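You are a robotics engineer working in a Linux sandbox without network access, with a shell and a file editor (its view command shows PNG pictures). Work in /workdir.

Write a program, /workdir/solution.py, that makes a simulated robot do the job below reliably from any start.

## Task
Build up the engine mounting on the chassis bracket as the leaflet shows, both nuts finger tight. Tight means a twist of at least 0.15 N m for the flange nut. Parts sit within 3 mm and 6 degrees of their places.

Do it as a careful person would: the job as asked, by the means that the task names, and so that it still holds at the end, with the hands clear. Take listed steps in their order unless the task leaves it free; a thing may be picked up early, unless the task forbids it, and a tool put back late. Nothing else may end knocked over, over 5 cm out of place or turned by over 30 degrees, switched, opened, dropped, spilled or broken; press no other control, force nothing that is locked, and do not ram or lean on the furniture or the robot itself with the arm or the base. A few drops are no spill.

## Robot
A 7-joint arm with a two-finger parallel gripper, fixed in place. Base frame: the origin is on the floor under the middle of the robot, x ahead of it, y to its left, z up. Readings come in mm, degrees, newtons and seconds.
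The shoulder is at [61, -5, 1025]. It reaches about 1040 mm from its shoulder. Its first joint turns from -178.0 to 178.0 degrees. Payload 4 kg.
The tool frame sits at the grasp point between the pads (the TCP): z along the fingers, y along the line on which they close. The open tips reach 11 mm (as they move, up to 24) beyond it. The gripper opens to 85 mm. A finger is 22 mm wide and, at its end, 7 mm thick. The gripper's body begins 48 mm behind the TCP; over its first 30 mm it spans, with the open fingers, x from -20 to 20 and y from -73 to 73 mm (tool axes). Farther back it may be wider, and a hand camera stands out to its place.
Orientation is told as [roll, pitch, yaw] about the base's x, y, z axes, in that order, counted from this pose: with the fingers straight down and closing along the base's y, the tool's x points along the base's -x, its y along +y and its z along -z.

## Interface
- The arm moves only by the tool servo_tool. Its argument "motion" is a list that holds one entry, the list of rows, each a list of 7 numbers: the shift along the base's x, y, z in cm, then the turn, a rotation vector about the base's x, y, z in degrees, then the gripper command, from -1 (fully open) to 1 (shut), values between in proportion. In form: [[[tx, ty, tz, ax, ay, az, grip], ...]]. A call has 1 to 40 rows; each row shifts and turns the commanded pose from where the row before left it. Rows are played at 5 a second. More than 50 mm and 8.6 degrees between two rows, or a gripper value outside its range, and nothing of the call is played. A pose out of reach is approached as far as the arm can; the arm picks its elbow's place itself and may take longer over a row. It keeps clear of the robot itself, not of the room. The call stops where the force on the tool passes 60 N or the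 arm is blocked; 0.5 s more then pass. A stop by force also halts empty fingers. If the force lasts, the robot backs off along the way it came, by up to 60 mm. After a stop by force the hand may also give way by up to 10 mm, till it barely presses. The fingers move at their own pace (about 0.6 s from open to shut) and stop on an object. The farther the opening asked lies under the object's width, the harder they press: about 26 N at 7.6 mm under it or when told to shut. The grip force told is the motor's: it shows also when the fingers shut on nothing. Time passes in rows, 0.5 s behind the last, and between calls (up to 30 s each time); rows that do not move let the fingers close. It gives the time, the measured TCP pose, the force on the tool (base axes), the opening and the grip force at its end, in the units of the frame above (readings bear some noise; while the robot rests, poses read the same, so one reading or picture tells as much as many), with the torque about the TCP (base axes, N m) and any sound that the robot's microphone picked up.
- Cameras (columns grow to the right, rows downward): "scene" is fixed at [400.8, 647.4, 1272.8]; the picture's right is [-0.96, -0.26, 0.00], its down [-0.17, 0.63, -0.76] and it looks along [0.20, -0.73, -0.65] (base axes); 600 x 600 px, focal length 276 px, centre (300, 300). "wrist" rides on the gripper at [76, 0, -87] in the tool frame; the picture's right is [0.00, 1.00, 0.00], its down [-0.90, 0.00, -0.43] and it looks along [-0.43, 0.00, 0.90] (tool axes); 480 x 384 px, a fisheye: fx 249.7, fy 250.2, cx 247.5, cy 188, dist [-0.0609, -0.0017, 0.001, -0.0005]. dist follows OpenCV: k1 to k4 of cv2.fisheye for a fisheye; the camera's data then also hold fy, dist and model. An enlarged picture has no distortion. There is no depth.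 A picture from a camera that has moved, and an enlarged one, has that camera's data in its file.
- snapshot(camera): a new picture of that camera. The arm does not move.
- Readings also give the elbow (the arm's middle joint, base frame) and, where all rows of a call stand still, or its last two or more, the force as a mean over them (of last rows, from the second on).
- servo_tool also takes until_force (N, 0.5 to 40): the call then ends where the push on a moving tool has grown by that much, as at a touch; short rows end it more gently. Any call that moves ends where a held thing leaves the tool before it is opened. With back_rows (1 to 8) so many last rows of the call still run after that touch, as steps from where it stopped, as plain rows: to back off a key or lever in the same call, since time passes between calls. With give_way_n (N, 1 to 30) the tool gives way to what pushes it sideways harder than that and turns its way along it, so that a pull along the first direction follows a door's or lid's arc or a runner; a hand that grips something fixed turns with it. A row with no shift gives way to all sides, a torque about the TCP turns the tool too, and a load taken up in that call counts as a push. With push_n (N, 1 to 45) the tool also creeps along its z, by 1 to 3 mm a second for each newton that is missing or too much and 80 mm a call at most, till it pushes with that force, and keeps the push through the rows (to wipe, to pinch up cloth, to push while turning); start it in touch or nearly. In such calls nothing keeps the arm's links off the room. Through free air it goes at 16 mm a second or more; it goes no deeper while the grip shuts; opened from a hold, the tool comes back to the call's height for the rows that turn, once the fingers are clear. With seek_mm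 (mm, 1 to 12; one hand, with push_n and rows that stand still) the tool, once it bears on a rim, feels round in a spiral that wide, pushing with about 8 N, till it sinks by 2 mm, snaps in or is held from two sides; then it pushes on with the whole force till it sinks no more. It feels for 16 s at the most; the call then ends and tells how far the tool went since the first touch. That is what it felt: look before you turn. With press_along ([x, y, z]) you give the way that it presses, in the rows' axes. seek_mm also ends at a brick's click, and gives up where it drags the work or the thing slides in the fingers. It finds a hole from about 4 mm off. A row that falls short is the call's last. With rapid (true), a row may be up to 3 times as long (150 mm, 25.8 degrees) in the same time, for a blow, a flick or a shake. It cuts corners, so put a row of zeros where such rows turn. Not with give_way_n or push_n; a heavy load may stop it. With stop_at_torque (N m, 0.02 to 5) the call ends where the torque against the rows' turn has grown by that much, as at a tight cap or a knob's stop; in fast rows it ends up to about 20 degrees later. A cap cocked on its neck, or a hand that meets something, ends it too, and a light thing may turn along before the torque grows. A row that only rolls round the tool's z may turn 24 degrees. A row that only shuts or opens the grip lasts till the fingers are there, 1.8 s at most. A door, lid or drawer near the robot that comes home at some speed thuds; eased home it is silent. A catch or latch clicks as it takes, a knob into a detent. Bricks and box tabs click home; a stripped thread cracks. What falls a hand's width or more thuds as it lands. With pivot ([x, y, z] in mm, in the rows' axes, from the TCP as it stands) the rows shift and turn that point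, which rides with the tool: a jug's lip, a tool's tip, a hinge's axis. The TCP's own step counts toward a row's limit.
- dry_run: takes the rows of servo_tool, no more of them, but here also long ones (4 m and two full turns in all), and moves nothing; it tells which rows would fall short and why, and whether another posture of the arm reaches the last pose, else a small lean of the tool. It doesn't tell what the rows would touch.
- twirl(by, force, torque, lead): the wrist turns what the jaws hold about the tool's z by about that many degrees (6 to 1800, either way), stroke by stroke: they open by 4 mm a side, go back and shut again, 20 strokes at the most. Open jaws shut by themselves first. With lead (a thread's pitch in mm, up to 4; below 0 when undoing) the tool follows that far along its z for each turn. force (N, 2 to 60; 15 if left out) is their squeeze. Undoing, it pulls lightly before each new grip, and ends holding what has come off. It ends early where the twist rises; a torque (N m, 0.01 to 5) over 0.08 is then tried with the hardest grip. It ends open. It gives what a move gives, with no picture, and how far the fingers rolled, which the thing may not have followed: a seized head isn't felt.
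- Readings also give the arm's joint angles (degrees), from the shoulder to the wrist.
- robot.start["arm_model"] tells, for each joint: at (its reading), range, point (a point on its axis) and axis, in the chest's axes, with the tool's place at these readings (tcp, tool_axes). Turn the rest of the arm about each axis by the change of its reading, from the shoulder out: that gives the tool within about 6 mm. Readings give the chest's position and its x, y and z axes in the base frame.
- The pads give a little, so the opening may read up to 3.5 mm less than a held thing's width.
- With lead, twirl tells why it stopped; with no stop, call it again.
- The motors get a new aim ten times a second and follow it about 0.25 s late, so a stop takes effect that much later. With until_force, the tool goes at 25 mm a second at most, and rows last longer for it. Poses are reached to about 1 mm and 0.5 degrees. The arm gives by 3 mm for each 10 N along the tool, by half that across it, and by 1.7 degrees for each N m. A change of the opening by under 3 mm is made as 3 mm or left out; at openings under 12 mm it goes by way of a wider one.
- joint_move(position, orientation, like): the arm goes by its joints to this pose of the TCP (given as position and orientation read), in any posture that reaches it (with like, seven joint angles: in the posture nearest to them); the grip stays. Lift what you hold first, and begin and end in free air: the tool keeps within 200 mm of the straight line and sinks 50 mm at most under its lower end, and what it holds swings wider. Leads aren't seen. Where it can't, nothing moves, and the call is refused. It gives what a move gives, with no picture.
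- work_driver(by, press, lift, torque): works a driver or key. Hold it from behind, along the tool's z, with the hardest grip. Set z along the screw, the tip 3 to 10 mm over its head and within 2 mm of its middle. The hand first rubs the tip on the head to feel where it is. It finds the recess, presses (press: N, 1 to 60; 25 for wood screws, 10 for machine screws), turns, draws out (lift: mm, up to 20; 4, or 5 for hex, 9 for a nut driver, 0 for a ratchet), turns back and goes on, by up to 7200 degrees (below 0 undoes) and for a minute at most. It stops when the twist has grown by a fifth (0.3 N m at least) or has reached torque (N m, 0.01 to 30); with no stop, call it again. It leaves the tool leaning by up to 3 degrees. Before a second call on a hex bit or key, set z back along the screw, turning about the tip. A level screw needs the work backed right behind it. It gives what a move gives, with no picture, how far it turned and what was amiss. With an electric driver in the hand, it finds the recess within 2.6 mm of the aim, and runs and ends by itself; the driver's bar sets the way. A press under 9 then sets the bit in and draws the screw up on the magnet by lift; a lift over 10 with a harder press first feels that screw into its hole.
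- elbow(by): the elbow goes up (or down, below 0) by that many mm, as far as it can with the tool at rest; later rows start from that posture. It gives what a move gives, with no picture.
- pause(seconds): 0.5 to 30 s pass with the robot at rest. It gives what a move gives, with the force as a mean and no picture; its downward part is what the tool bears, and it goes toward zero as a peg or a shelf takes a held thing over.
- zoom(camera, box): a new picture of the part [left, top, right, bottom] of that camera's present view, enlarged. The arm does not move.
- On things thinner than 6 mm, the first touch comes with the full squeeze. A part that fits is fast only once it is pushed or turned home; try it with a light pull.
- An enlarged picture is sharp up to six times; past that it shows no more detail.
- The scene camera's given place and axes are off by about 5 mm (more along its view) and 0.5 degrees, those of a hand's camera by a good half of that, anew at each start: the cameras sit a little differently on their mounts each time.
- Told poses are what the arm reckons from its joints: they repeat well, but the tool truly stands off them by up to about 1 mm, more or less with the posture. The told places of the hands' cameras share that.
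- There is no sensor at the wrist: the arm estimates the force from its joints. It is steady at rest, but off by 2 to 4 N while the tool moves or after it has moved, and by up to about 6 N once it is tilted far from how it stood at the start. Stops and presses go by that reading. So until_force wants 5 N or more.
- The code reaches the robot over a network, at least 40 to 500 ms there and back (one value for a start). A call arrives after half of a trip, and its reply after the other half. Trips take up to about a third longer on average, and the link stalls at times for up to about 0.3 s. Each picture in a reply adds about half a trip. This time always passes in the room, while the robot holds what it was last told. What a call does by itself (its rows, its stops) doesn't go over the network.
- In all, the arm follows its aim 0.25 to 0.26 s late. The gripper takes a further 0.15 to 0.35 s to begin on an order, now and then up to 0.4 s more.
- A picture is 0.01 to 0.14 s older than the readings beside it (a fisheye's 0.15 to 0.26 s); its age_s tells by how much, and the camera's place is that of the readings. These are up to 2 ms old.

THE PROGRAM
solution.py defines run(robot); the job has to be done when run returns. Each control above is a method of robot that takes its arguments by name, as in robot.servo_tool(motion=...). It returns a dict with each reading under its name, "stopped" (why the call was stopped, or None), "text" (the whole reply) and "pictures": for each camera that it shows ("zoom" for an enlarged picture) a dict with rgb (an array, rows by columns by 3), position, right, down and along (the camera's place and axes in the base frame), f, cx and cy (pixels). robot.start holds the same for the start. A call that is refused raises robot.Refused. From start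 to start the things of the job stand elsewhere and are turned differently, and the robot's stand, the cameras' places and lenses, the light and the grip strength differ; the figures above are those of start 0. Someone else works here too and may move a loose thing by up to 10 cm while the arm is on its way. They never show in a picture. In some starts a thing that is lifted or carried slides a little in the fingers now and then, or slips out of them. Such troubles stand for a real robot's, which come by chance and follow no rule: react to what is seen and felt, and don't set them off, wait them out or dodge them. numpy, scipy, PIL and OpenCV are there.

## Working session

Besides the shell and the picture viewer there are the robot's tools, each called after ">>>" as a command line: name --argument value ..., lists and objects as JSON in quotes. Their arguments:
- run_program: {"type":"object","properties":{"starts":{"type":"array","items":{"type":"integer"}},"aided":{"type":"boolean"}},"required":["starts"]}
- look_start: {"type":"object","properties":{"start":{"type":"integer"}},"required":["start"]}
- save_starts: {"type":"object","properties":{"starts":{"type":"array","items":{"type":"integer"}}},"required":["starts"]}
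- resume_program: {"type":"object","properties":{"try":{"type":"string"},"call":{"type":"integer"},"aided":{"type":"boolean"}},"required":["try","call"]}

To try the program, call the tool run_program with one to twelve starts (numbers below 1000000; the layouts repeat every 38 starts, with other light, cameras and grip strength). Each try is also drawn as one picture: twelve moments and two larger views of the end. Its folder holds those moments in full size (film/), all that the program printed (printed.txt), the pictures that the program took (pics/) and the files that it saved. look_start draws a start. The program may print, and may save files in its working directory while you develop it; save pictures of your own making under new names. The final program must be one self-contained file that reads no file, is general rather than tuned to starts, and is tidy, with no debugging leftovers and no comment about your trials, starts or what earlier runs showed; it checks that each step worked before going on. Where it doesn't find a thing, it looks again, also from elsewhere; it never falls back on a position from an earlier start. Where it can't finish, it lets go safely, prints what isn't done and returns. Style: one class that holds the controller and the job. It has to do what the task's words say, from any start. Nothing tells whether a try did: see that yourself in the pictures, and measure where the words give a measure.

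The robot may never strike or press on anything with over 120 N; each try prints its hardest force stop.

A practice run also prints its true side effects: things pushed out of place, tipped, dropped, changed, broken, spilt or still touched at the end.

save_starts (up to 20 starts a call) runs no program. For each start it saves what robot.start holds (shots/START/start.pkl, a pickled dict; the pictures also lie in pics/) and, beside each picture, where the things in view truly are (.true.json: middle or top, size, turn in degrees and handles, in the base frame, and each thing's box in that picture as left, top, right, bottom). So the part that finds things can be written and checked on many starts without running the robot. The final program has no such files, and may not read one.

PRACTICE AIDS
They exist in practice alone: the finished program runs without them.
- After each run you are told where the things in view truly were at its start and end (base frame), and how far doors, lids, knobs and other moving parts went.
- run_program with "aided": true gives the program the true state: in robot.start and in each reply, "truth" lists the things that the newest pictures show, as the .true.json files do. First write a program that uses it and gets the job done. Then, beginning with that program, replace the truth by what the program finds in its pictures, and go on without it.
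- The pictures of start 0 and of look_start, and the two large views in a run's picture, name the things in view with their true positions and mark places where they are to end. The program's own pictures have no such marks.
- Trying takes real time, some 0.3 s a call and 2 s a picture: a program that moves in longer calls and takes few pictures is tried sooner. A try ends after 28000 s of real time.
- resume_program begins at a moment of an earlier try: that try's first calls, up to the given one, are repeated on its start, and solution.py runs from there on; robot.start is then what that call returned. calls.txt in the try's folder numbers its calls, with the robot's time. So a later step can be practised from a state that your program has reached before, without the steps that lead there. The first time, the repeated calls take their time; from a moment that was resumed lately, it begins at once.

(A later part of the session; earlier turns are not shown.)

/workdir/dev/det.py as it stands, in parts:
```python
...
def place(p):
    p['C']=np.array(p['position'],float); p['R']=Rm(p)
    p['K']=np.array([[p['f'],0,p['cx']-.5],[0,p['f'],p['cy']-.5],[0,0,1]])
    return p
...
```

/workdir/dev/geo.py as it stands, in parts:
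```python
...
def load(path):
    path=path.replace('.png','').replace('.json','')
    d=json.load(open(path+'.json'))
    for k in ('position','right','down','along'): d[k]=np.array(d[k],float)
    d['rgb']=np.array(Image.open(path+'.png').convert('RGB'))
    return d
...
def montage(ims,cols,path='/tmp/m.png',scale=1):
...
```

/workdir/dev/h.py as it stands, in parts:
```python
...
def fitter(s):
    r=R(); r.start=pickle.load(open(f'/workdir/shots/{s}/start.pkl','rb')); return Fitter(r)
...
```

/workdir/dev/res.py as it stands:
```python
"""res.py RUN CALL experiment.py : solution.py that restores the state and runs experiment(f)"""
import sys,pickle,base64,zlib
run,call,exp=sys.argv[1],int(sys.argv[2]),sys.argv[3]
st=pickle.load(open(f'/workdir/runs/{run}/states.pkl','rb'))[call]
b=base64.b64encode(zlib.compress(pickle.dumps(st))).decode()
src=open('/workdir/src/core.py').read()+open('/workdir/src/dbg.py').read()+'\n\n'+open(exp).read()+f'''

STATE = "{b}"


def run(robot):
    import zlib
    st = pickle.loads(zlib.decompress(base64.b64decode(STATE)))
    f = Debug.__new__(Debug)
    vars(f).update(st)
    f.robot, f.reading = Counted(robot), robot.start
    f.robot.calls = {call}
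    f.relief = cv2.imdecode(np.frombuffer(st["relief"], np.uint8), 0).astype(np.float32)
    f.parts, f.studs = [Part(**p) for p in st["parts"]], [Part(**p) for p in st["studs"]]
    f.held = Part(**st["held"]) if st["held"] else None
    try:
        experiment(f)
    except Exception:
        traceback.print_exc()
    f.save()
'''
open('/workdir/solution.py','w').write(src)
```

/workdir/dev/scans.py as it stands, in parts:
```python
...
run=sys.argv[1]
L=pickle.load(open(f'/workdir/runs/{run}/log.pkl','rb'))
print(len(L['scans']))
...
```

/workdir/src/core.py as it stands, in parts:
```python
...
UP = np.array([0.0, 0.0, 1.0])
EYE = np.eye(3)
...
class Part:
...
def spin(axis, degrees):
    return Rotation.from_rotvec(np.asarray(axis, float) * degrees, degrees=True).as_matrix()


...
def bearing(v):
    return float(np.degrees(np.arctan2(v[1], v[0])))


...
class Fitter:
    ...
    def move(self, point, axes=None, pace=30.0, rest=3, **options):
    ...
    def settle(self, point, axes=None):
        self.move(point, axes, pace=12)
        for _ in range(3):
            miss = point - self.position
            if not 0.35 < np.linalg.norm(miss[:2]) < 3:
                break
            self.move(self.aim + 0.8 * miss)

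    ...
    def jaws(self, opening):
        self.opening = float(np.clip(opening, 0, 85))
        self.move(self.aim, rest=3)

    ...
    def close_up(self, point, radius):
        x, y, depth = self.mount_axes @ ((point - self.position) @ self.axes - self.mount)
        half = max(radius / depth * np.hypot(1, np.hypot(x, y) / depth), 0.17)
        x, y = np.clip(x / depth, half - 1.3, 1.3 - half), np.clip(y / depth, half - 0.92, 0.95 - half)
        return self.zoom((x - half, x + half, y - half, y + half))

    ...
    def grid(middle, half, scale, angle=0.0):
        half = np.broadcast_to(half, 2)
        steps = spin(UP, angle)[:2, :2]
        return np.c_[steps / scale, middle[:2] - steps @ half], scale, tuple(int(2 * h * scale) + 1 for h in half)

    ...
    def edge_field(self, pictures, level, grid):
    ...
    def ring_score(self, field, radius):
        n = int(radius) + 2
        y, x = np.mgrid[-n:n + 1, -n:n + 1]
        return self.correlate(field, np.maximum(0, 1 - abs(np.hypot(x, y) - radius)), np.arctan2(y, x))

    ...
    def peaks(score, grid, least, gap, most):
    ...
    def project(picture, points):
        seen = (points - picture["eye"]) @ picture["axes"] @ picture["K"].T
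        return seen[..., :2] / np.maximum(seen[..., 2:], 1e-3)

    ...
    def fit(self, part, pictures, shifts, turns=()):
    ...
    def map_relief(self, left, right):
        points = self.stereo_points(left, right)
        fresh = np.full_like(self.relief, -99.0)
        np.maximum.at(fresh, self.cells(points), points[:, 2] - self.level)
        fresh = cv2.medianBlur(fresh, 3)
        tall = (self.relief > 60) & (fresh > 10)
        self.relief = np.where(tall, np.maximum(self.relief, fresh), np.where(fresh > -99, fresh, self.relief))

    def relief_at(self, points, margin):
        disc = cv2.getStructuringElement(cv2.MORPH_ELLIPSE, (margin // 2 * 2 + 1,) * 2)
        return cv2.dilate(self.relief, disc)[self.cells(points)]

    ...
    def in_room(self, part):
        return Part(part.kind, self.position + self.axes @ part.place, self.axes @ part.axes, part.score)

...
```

View /tmp/m1.png

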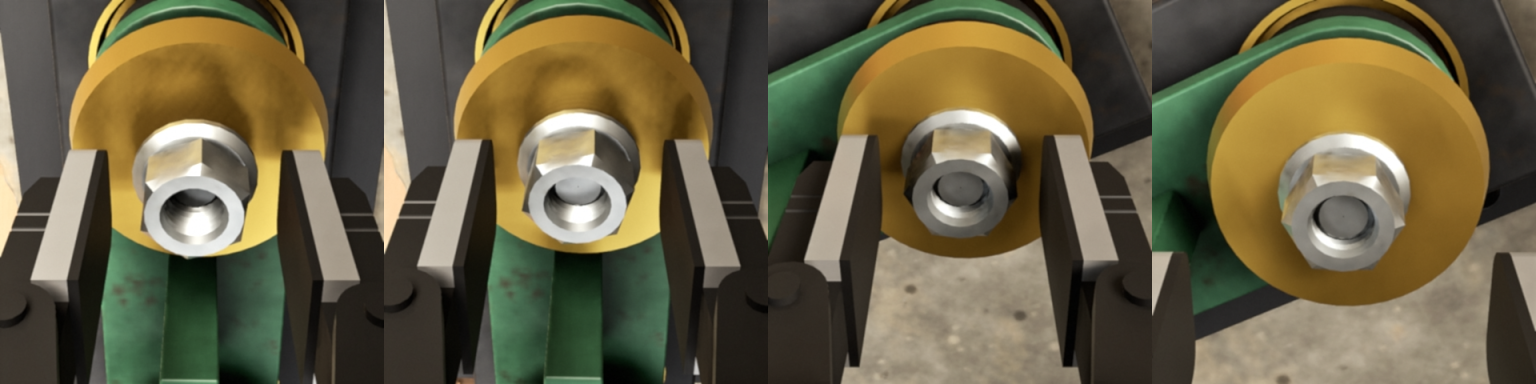

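View /tmp/m.png

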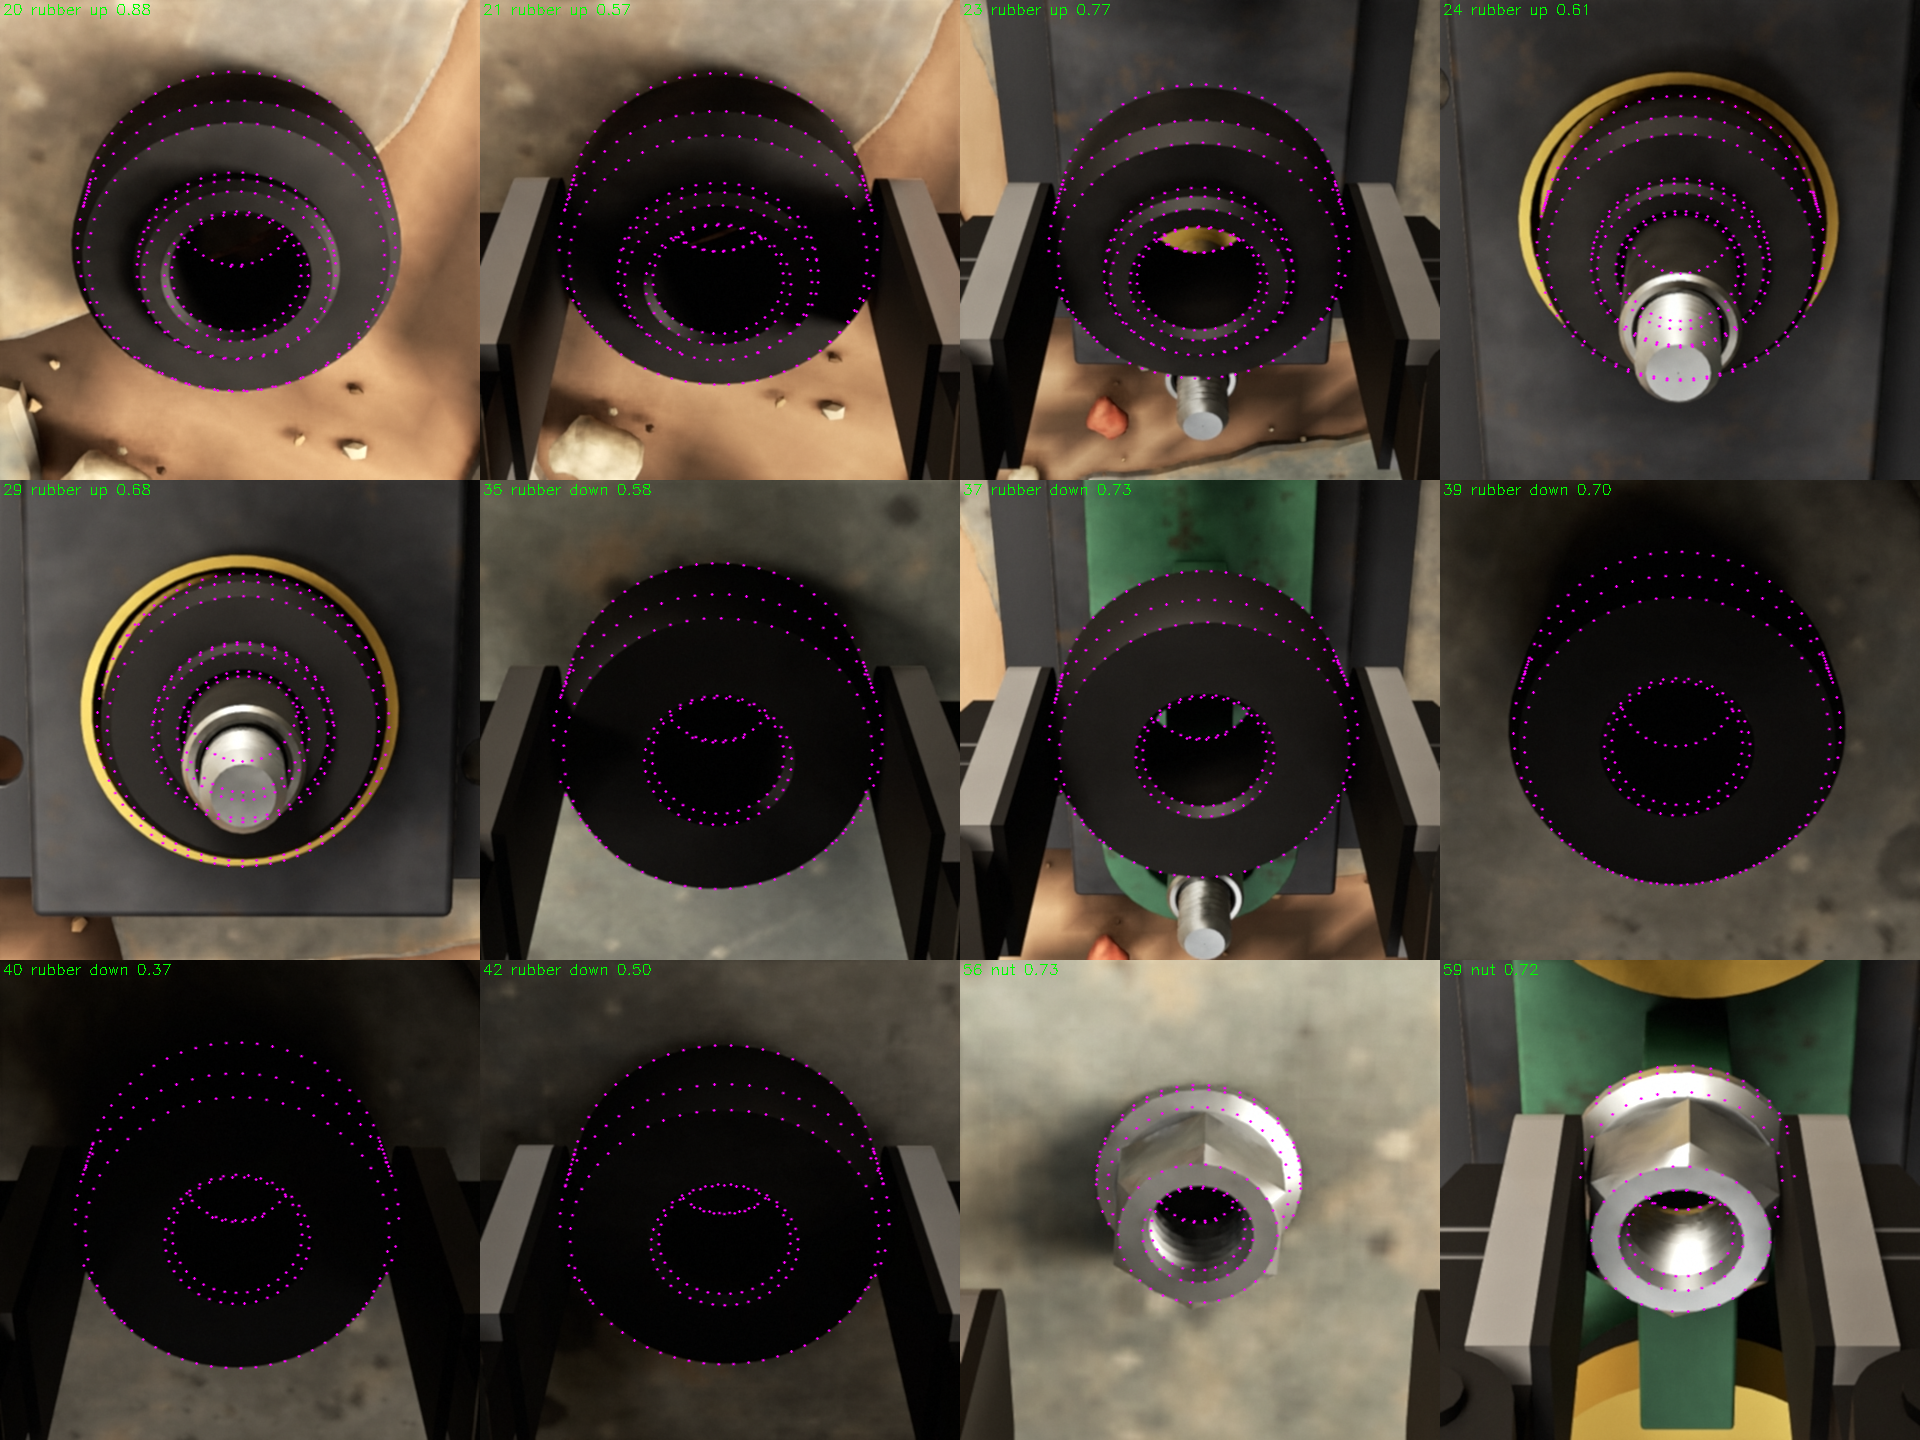

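```bash
cd /workdir && cat > exp/nut2.py <<'EOF'
def experiment(f):
    r = f.robot
    held = f.held
    def show(tag):
        nut = f.in_room(held)
        print(tag, "z", round(nut.place[2] - f.level, 2), f.position, f.reading["orientation"], f.reading["force"], f.reading["ft_torque"], f.width, f.reading["grip_force"], f.reading["joint angles"][6], "|", f.reading["stopped"], f.reading.get("fingers rolled"), f.reading.get("strokes"), f.reading["time"])
    def look(z):
        p = f.close_up(np.r_[f.studs[0].place[:2], f.level + z + 7], 24)
        f.fit(Part("nut", np.r_[f.studs[0].place[:2], f.level + z], EYE), [p], EYE)
    def sync():
        f.aim, f.aim_axes, f.opening = f.position, f.axes, f.width
    show("start")
    look(86.7)
    p0, a0 = f.aim.copy(), f.aim_axes.copy()
    f.jaws(36)
    f.move(f.aim + 20 * UP)
    look(86.7)
    print(r.snapshot(camera="wrist").get("truth"))
    f.settle(p0)
    for torque in (0.3, 0.3, 0.3, 0.3, 0.5, 0.8):
        f.reading = r.twirl(by=1440, lead=1.75, torque=torque, force=15)
        show(f"twirl {torque}")
        look(78)
        print([(t.get("name"), {k: v for k, v in t.items() if k not in ("name", "box")}) for t in r.snapshot(camera="wrist").get("truth", []) if "nut" in str(t)])
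    print(f.reading["text"])
    sync()
    f.jaws(0)
    show("shut")
    for i in range(8):
        f.move(f.aim, spin(UP, 2) @ f.aim_axes)
        show("undo")
    f.jaws(45)
    f.move(f.aim + 30 * UP)
EOF
python dev/res.py 013_start2 469 exp/nut2.py
```

```text
(no output)
```

>>> resume_program --try "013_start2" --call 469 --aided true

```text
start 2: the program ran to its end; ended at 954 s after 38 calls; force stops 0; side effects: none; picture: runs/015_start2/film.png
truly, at the start (base frame, mm): 
truly, at the end (base frame, mm): cup washer middle [585.0, -137.0, 752.0], turned -177.0 degrees; rubber cushion middle [585.0, -254.0, 762.0], turned 9.0 degrees; cup washer middle [584.0, -254.0, 794.0], turned -107.0 degrees; cup washer middle [585.0, -254.0, 752.0], turned 115.0 degrees; rubber cushion middle [585.0, -138.0, 762.0], turned -59.0 degrees; rubber cushion middle [585.0, -138.0, 784.0], turned 88.0 degrees; cup washer middle [585.0, -138.0, 794.0], turned -125.0 degrees; engine arm middle [586.0, -196.0, 795.0], turned -90.0 degrees; flange nut middle [585.0, -254.0, 805.0], turned 119.0 degrees; flange nut middle [515.0, -421.0, 727.0], turned 71.0 degrees; chassis bracket middle [585.0, -196.0, 764.0], turned -90.0 degrees; tile chip middle [620.0, -47.0, 724.0], turned -48.0 degrees; pebble middle [653.0, -12.0, 724.0], turned -103.0 degrees; rusty mount middle [500.0, -542.0, 789.0], turned 0.0 degrees; leaflet middle [880.0, -280.0, 853.0], turned -90.0 degrees; pebble middle [823.0, -50.0, 725.0], turned -37.0 degrees
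-0.43  0.45  0.31] turn [0. 0. 0.] w 29.2
[('flange nut', {'centre': [585.0, -253.0, 805.0], 'size': [25.0, 25.0, 14.0], 'yaw': 118.0, 'tilt': 0, 'foot_top_z': [798.0, 812.0]}), ('flange nut', {'centre': [515.0, -421.0, 727.0], 'size': [25.0, 25.0, 14.0], 'yaw': 71.0, 'tilt': 0, 'foot_top_z': [720.0, 734.0]})]
twirl 0.8 z 78.31 [ 584.2 -252.4  827.2] [-0.5, -0.8, -33.8] [0.1, 1.6, 0.1] [-0.34, -0.15, -0.19] 29.2 0.1 -160.8 | None 720.0 5 917.5
[918]   fit7 nut 0.61 shift [-0.2  -0.97  0.49] turn [0. 0. 0.] w 29.2
[('flange nut', {'centre': [585.0, -254.0, 805.0], 'size': [25.0, 25.0, 14.0], 'yaw': 114.0, 'tilt': 0, 'foot_top_z': [798.0, 812.0]}), ('flange nut', {'centre': [515.0, -421.0, 727.0], 'size': [25.0, 25.0, 14.0], 'yaw': 71.0, 'tilt': 0, 'foot_top_z': [720.0, 734.0]})]
time: 917.5
position: [584.2, -252.4, 827.2]
orientation: [-0.5, -0.8, -33.8]
force: [0.1, 1.6, 0.1]
mean force: [0.3, 1.75, 0.2]
ft_torque: [-0.34, -0.15, -0.19]
gripper_width: 29.2
grip_force: 0.1
joint angles: [-2.2, 54.8, 47.5, 75.7, -40.6, 65.9, -160.8]
elbow: [406.0, -20.9, 1264.0]
chest position: [0.1, -0.1, 1024.7]
chest axes: [[1.0, 0.0, 0.0], [0.0, 1.0, 0.0], [0.0, 0.0, 1.0]]
fingers rolled: 720.0
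strokes: 5
[929]   jaws 0 19.0 41.1 [1.5, 0.1, 2.2]
shut z 78.41 [ 584.7 -253.   827.3] [-0.5, -1.1, -33.5] [1.5, 0.1, 2.2] [-0.55, -0.17, -0.13] 19.0 41.1 148.5 | None None None 929.4
undo z 78.42 [ 584.7 -253.   827.3] [-0.7, -1.1, -31.7] [2.2, -2.7, 2.5] [0.04, -0.17, -0.1] 19.0 40.7 150.0 | None None None 930.8
undo z 78.41 [ 584.7 -253.   827.3] [-0.5, -1.1, -29.8] [1.5, -0.6, 2.7] [-0.42, -0.14, -0.14] 19.0 40.8 151.7 | None None None 932.2
undo z 78.42 [ 584.7 -253.   827.3] [-0.7, -1.1, -27.7] [2.8, -1.7, 1.9] [-0.11, -0.01, -0.1] 19.0 40.0 153.5 | None None None 933.6
undo z 78.41 [ 584.7 -253.   827.3] [-0.5, -1.1, -25.4] [2.2, -2.2, 2.1] [0.02, -0.11, -0.17] 19.0 40.7 155.6 | None None None 935.0
undo z 77.41 [ 584.3 -252.5  826.3] [-0.5, -0.9, -23.8] [1.3, 0.1, -0.2] [-0.07, 0.02, -0.19] 20.4 40.9 -151.5 | None None None 946.4
undo z 77.41 [ 584.3 -252.5  826.3] [-0.4, -0.9, -22.3] [0.7, -0.6, -0.1] [-0.02, -0.06, -0.43] 20.7 40.7 -150.1 | None None None 947.8
undo z 77.41 [ 584.3 -252.4  826.3] [-0.7, -0.7, -20.2] [-0.4, 0.8, 0.9] [-0.06, -0.09, -0.21] 20.7 40.5 -148.6 | None None None 949.2
undo z 77.41 [ 584.4 -252.5  826.3] [-0.6, -0.7, -18.2] [0.8, 1.8, -0.6] [-0.19, -0.03, -0.29] 20.7 40.6 -146.7 | None None None 950.6
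[952]   jaws 45 44.9 0.0 [-0.6, 1.5, -1.6]
```

```bash
cd /workdir && cut -c1-330 runs/015_start2/printed.txt | head -30; tail -42 runs/015_start2/calls.txt | tr '\n' ';'
```

```text
start z 86.71 [ 584.6 -252.7  835.6] [-0.7, 0.1, 89.9] [1.1, -0.1, 2.3] [0.06, 0.04, -0.05] 22.1 41.1 -49.2 | stopped in row 6: the force on the tool changed by as much as was asked; the commanded pose now lies on the row's line, as far along as the tool got None None 672.1
[672]   fit0 nut 0.71 shift [ 0.39  0.43 -0.3 ] turn [0. 0. 0.] w 22.1
[674]   jaws 36 35.7 0.0 [0.7, 0.3, 1.9]
[676]   fit1 nut 0.73 shift [ 0.26 -0.01  0.05] turn [0. 0. 0.] w 35.7
[{'name': 'cup washer', 'centre': [585.0, -137.0, 752.0], 'size': [56.0, 56.0, 8.0], 'yaw': -177.0, 'tilt': 0, 'foot_top_z': [748.0, 756.0]}, {'name': 'rubber cushion', 'centre': [585.0, -253.0, 762.0], 'size': [48.0, 48.0, 22.0], 'yaw': 9.0, 'tilt': 0, 'foot_top_z': [751.0, 773.0]}, {'name': 'cup washer', 'centre': [584.0, -253
twirl 0.3 z 83.11 [ 584.6 -252.5  832. ] [-0.1, -0.9, -40.2] [-0.2, 1.3, -1.1] [-0.29, -0.1, 0.06] 32.3 0.0 -165.5 | None 850.0 6 739.8
[740]   fit2 nut 0.75 shift [-0.33 -1.08 -3.9 ] turn [0. 0. 0.] w 32.3
[('flange nut', {'centre': [585.0, -253.0, 810.0], 'size': [25.0, 25.0, 14.0], 'yaw': 12.0, 'tilt': 0, 'foot_top_z': [803.0, 817.0]}), ('flange nut', {'centre': [515.0, -421.0, 727.0], 'size': [25.0, 25.0, 14.0], 'yaw': 71.0, 'tilt': 0, 'foot_top_z': [720.0, 734.0]})]
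twirl 0.3 z 78.82 [ 584.1 -252.1  827.7] [-0.6, -1.2, -40.0] [0.9, 0.5, -0.3] [-0.04, -0.04, 0.0] 33.3 0.1 -165.7 | None 900.0 6 811.1
[811]   fit3 nut 0.58 shift [ 0.2  -1.31 -0.29] turn [0. 0. 0.] w 33.3
[('flange nut', {'centre': [585.0, -253.0, 805.0], 'size': [25.0, 25.0, 14.0], 'yaw': 169.0, 'tilt': 0, 'foot_top_z': [798.0, 812.0]}), ('flange nut', {'centre': [515.0, -421.0, 727.0], 'size': [25.0, 25.0, 14.0], 'yaw': 71.0, 'tilt': 0, 'foot_top_z': [720.0, 734.0]})]
twirl 0.3 z 78.7 [ 583.9 -252.1  827.6] [1.0, 0.8, 156.3] [-0.2, 0.9, -0.1] [-0.05, -0.26, 0.05] 29.2 0.2 3.1 | the twist at the wrist rose to the torque asked for 32.0 2 833.8
[834]   fit4 nut 0.6 shift [-0.37  0.68 -0.22] turn [0. 0. 0.] w 29.2
[('flange nut', {'centre': [585.0, -253.0, 805.0], 'size': [25.0, 25.0, 14.0], 'yaw': 126.0, 'tilt': 0, 'foot_top_z': [798.0, 812.0]}), ('flange nut', {'centre': [515.0, -421.0, 727.0], 'size': [25.0, 25.0, 14.0], 'yaw': 71.0, 'tilt': 0, 'foot_top_z': [720.0, 734.0]})]
twirl 0.3 z 78.9 [ 584.  -252.3  827.8] [0.6, 0.8, 152.6] [0.4, 0.2, 0.2] [-0.07, -0.03, -0.05] 29.2 0.0 0.3 | the twist at the wrist rose to the torque asked for 2.0 2 845.7
[846]   fit5 nut 0.61 shift [-0.34  0.49  0.02] turn [0. 0. 0.] w 29.2
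[('flange nut', {'centre': [585.0, -253.0, 805.0], 'size': [25.0, 25.0, 14.0], 'yaw': 122.0, 'tilt': 0, 'foot_top_z': [798.0, 812.0]}), ('flange nut', {'centre': [515.0, -421.0, 727.0], 'size': [25.0, 25.0, 14.0], 'yaw': 71.0, 'tilt': 0, 'foot_top_z': [720.0, 734.0]})]
twirl 0.5 z 78.9 [ 584.2 -252.5  827.8] [0.4, 0.8, 146.3] [0.7, -0.2, 0.5] [0.01, 0.12, -0.07] 29.2 0.0 -4.9 | the twist at the wrist rose to the torque asked for 1.0 2 857.4
[857]   fit6 nut 0.62 shift [-0.43  0.45  0.31] turn [0. 0. 0.] w 29.2
[('flange nut', {'centre': [585.0, -253.0, 805.0], 'size': [25.0, 25.0, 14.0], 'yaw': 118.0, 'tilt': 0, 'foot_top_z': [798.0, 812.0]}), ('flange nut', {'centre': [515.0, -421.0, 727.0], 'size': [25.0, 25.0, 14.0], 'yaw': 71.0, 'tilt': 0, 'foot_top_z': [720.0, 734.0]})]
twirl 0.8 z 78.31 [ 584.2 -252.4  827.2] [-0.5, -0.8, -33.8] [0.1, 1.6, 0.1] [-0.34, -0.15, -0.19] 29.2 0.1 -160.8 | None 720.0 5 917.5
[918]   fit7 nut 0.61 shift [-0.2  -0.97  0.49] turn [0. 0. 0.] w 29.2
[('flange nut', {'centre': [585.0, -254.0, 805.0], 'size': [25.0, 25.0, 14.0], 'yaw': 114.0, 'tilt': 0, 'foot_top_z': [798.0, 812.0]}), ('flange nut', {'centre': [515.0, -421.0, 727.0], 'size': [25.0, 25.0, 14.0], 'yaw': 71.0, 'tilt': 0, 'foot_top_z': [720.0, 734.0]})]
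time: 917.5
position: [584.2, -252.4, 827.2]
orientation: [-0.5, -0.8, -33.8]
force: [0.1, 1.6, 0.1]
mean force: [0.3, 1.75, 0.2]
ft_torque: [-0.34, -0.15, -0.19]
gripper_width: 29.2
466 667.5 s servo_tool;467 668.9 s servo_tool;468 670.3 s servo_tool;469 672.1 s servo_tool;470 672.2 s zoom;471 674.1 s servo_tool;472 675.5 s servo_tool;473 675.6 s zoom;474 675.9 s snapshot;475 677.5 s servo_tool;476 678.9 s servo_tool;477 739.8 s twirl;478 739.9 s zoom;479 740.2 s snapshot;480 811.1 s twirl;481 811.2 s zoom;482 811.5 s snapshot;483 833.8 s twirl;484 833.9 s zoom;485 834.1 s snapshot;486 845.7 s twirl;487 845.8 s zoom;488 846.0 s snapshot;489 857.4 s twirl;490 857.5 s zoom;491 857.7 s snapshot;492 917.5 s twirl;493 917.6 s zoom;494 917.8 s snapshot;495 926.4 s servo_tool;496 929.4 s servo_tool;497 930.8 s servo_tool;498 932.2 s servo_tool;499 933.6 s servo_tool;500 935.0 s servo_tool;501 943.6 s servo_tool;502 946.4 s servo_tool;503 947.8 s servo_tool;504 949.2 s servo_tool;505 950.6 s servo_tool;506 952.4 s servo_tool;507 954.0 s servo_tool;
```

```bash
cd /workdir/dev && cat > foot3.py <<'EOF'
from h import *
L=pickle.load(open('/workdir/runs/012_start3/log.pkl','rb'))
f=fitter(3); st=L['state']; vars(f).update({k:v for k,v in st.items() if k not in('parts','studs','held')})
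spot=f.middle-85*f.sideways-157*f.inward
for i,(l,r) in enumerate(L['scans']):
    P=l+r
    showing=[p for p in P if (abs(f.project(p,spot+8*UP)-240)<200).all()]
    if len(showing)<2: continue
    g=f.grid(spot,(120,120),1.0,0)
    sc=f.ring_score(f.edge_field(P,f.level+8,g),15.6)
    f.relief=np.zeros((901,901),np.float32); f.map_relief(l,r)
    pk=f.peaks(sc,g,0.3,20,4)
    print(i,[(round(a,2),np.round([(b-f.middle[:2])@f.sideways[:2],(b-f.middle[:2])@f.inward[:2]])) for a,b in pk], f.relief_at(spot,25))
    if i<2: cv2.imwrite(f'/tmp/f{i}.png',showing[0]['rgb'][...,::-1])
    if i>10: break
EOF
python foot3.py
```

```text
1 [(0.93, array([-142., -153.])), (0.89, array([ -26., -154.])), (0.44, array([-140.,  -80.])), (0.42, array([   6., -198.]))] 214.76894
2 [(0.89, array([ -26., -154.])), (0.7, array([-142., -153.])), (0.48, array([-144.,  -81.])), (0.4, array([  12., -200.]))] 51.172924
7 [(0.91, array([ -26., -154.])), (0.91, array([-142., -153.])), (0.44, array([-137.,  -85.])), (0.41, array([-87., -46.]))] 54.10493
9 [(0.91, array([ -26., -154.])), (0.9, array([-142., -153.])), (0.44, array([-137.,  -85.])), (0.41, array([   6., -198.]))] 184.22806
11 [(0.96, array([-142., -153.])), (0.85, array([ -26., -154.])), (0.46, array([-85., -42.])), (0.44, array([-134.,  -88.]))] 54.240936
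```

>>> save_starts --starts '[1,3]'

```text
shots/1: start.pkl, 
shots/3: start.pkl, 
```

```bash
cd /workdir/dev && cat > rel2.py <<'EOF'
from h import *
run=sys.argv[1]
L=pickle.load(open(f'/workdir/runs/{run}/log.pkl','rb'))
f=fitter(3); st=L['state']; vars(f).update({k:v for k,v in st.items() if k not in('parts','studs','held')})
def show(rel,label):
    im=cv2.applyColorMap((np.sqrt(np.clip(rel,0,200)/200)*255).astype(np.uint8),cv2.COLORMAP_TURBO)[...,::-1]
    ang=bearing(f.sideways)
    M=cv2.getRotationMatrix2D((450,450),ang,1.0); im=cv2.warpAffine(np.ascontiguousarray(im),M,(901,901),flags=cv2.INTER_NEAREST)[280:640,150:750].copy()
    cv2.putText(im,label,(5,20),0,0.7,(255,255,255),2); return im
ims=[show(st['relief'],'final')]
for i in map(int,sys.argv[2:]):
    f.relief=np.zeros((901,901),np.float32); f.map_relief(*L['scans'][i]); ims.append(show(f.relief,str(i)))
montage(ims,3)
EOF
python rel2.py 012_start3 0 1 2 3 4 7 9 11
```

```text
(no output)
```

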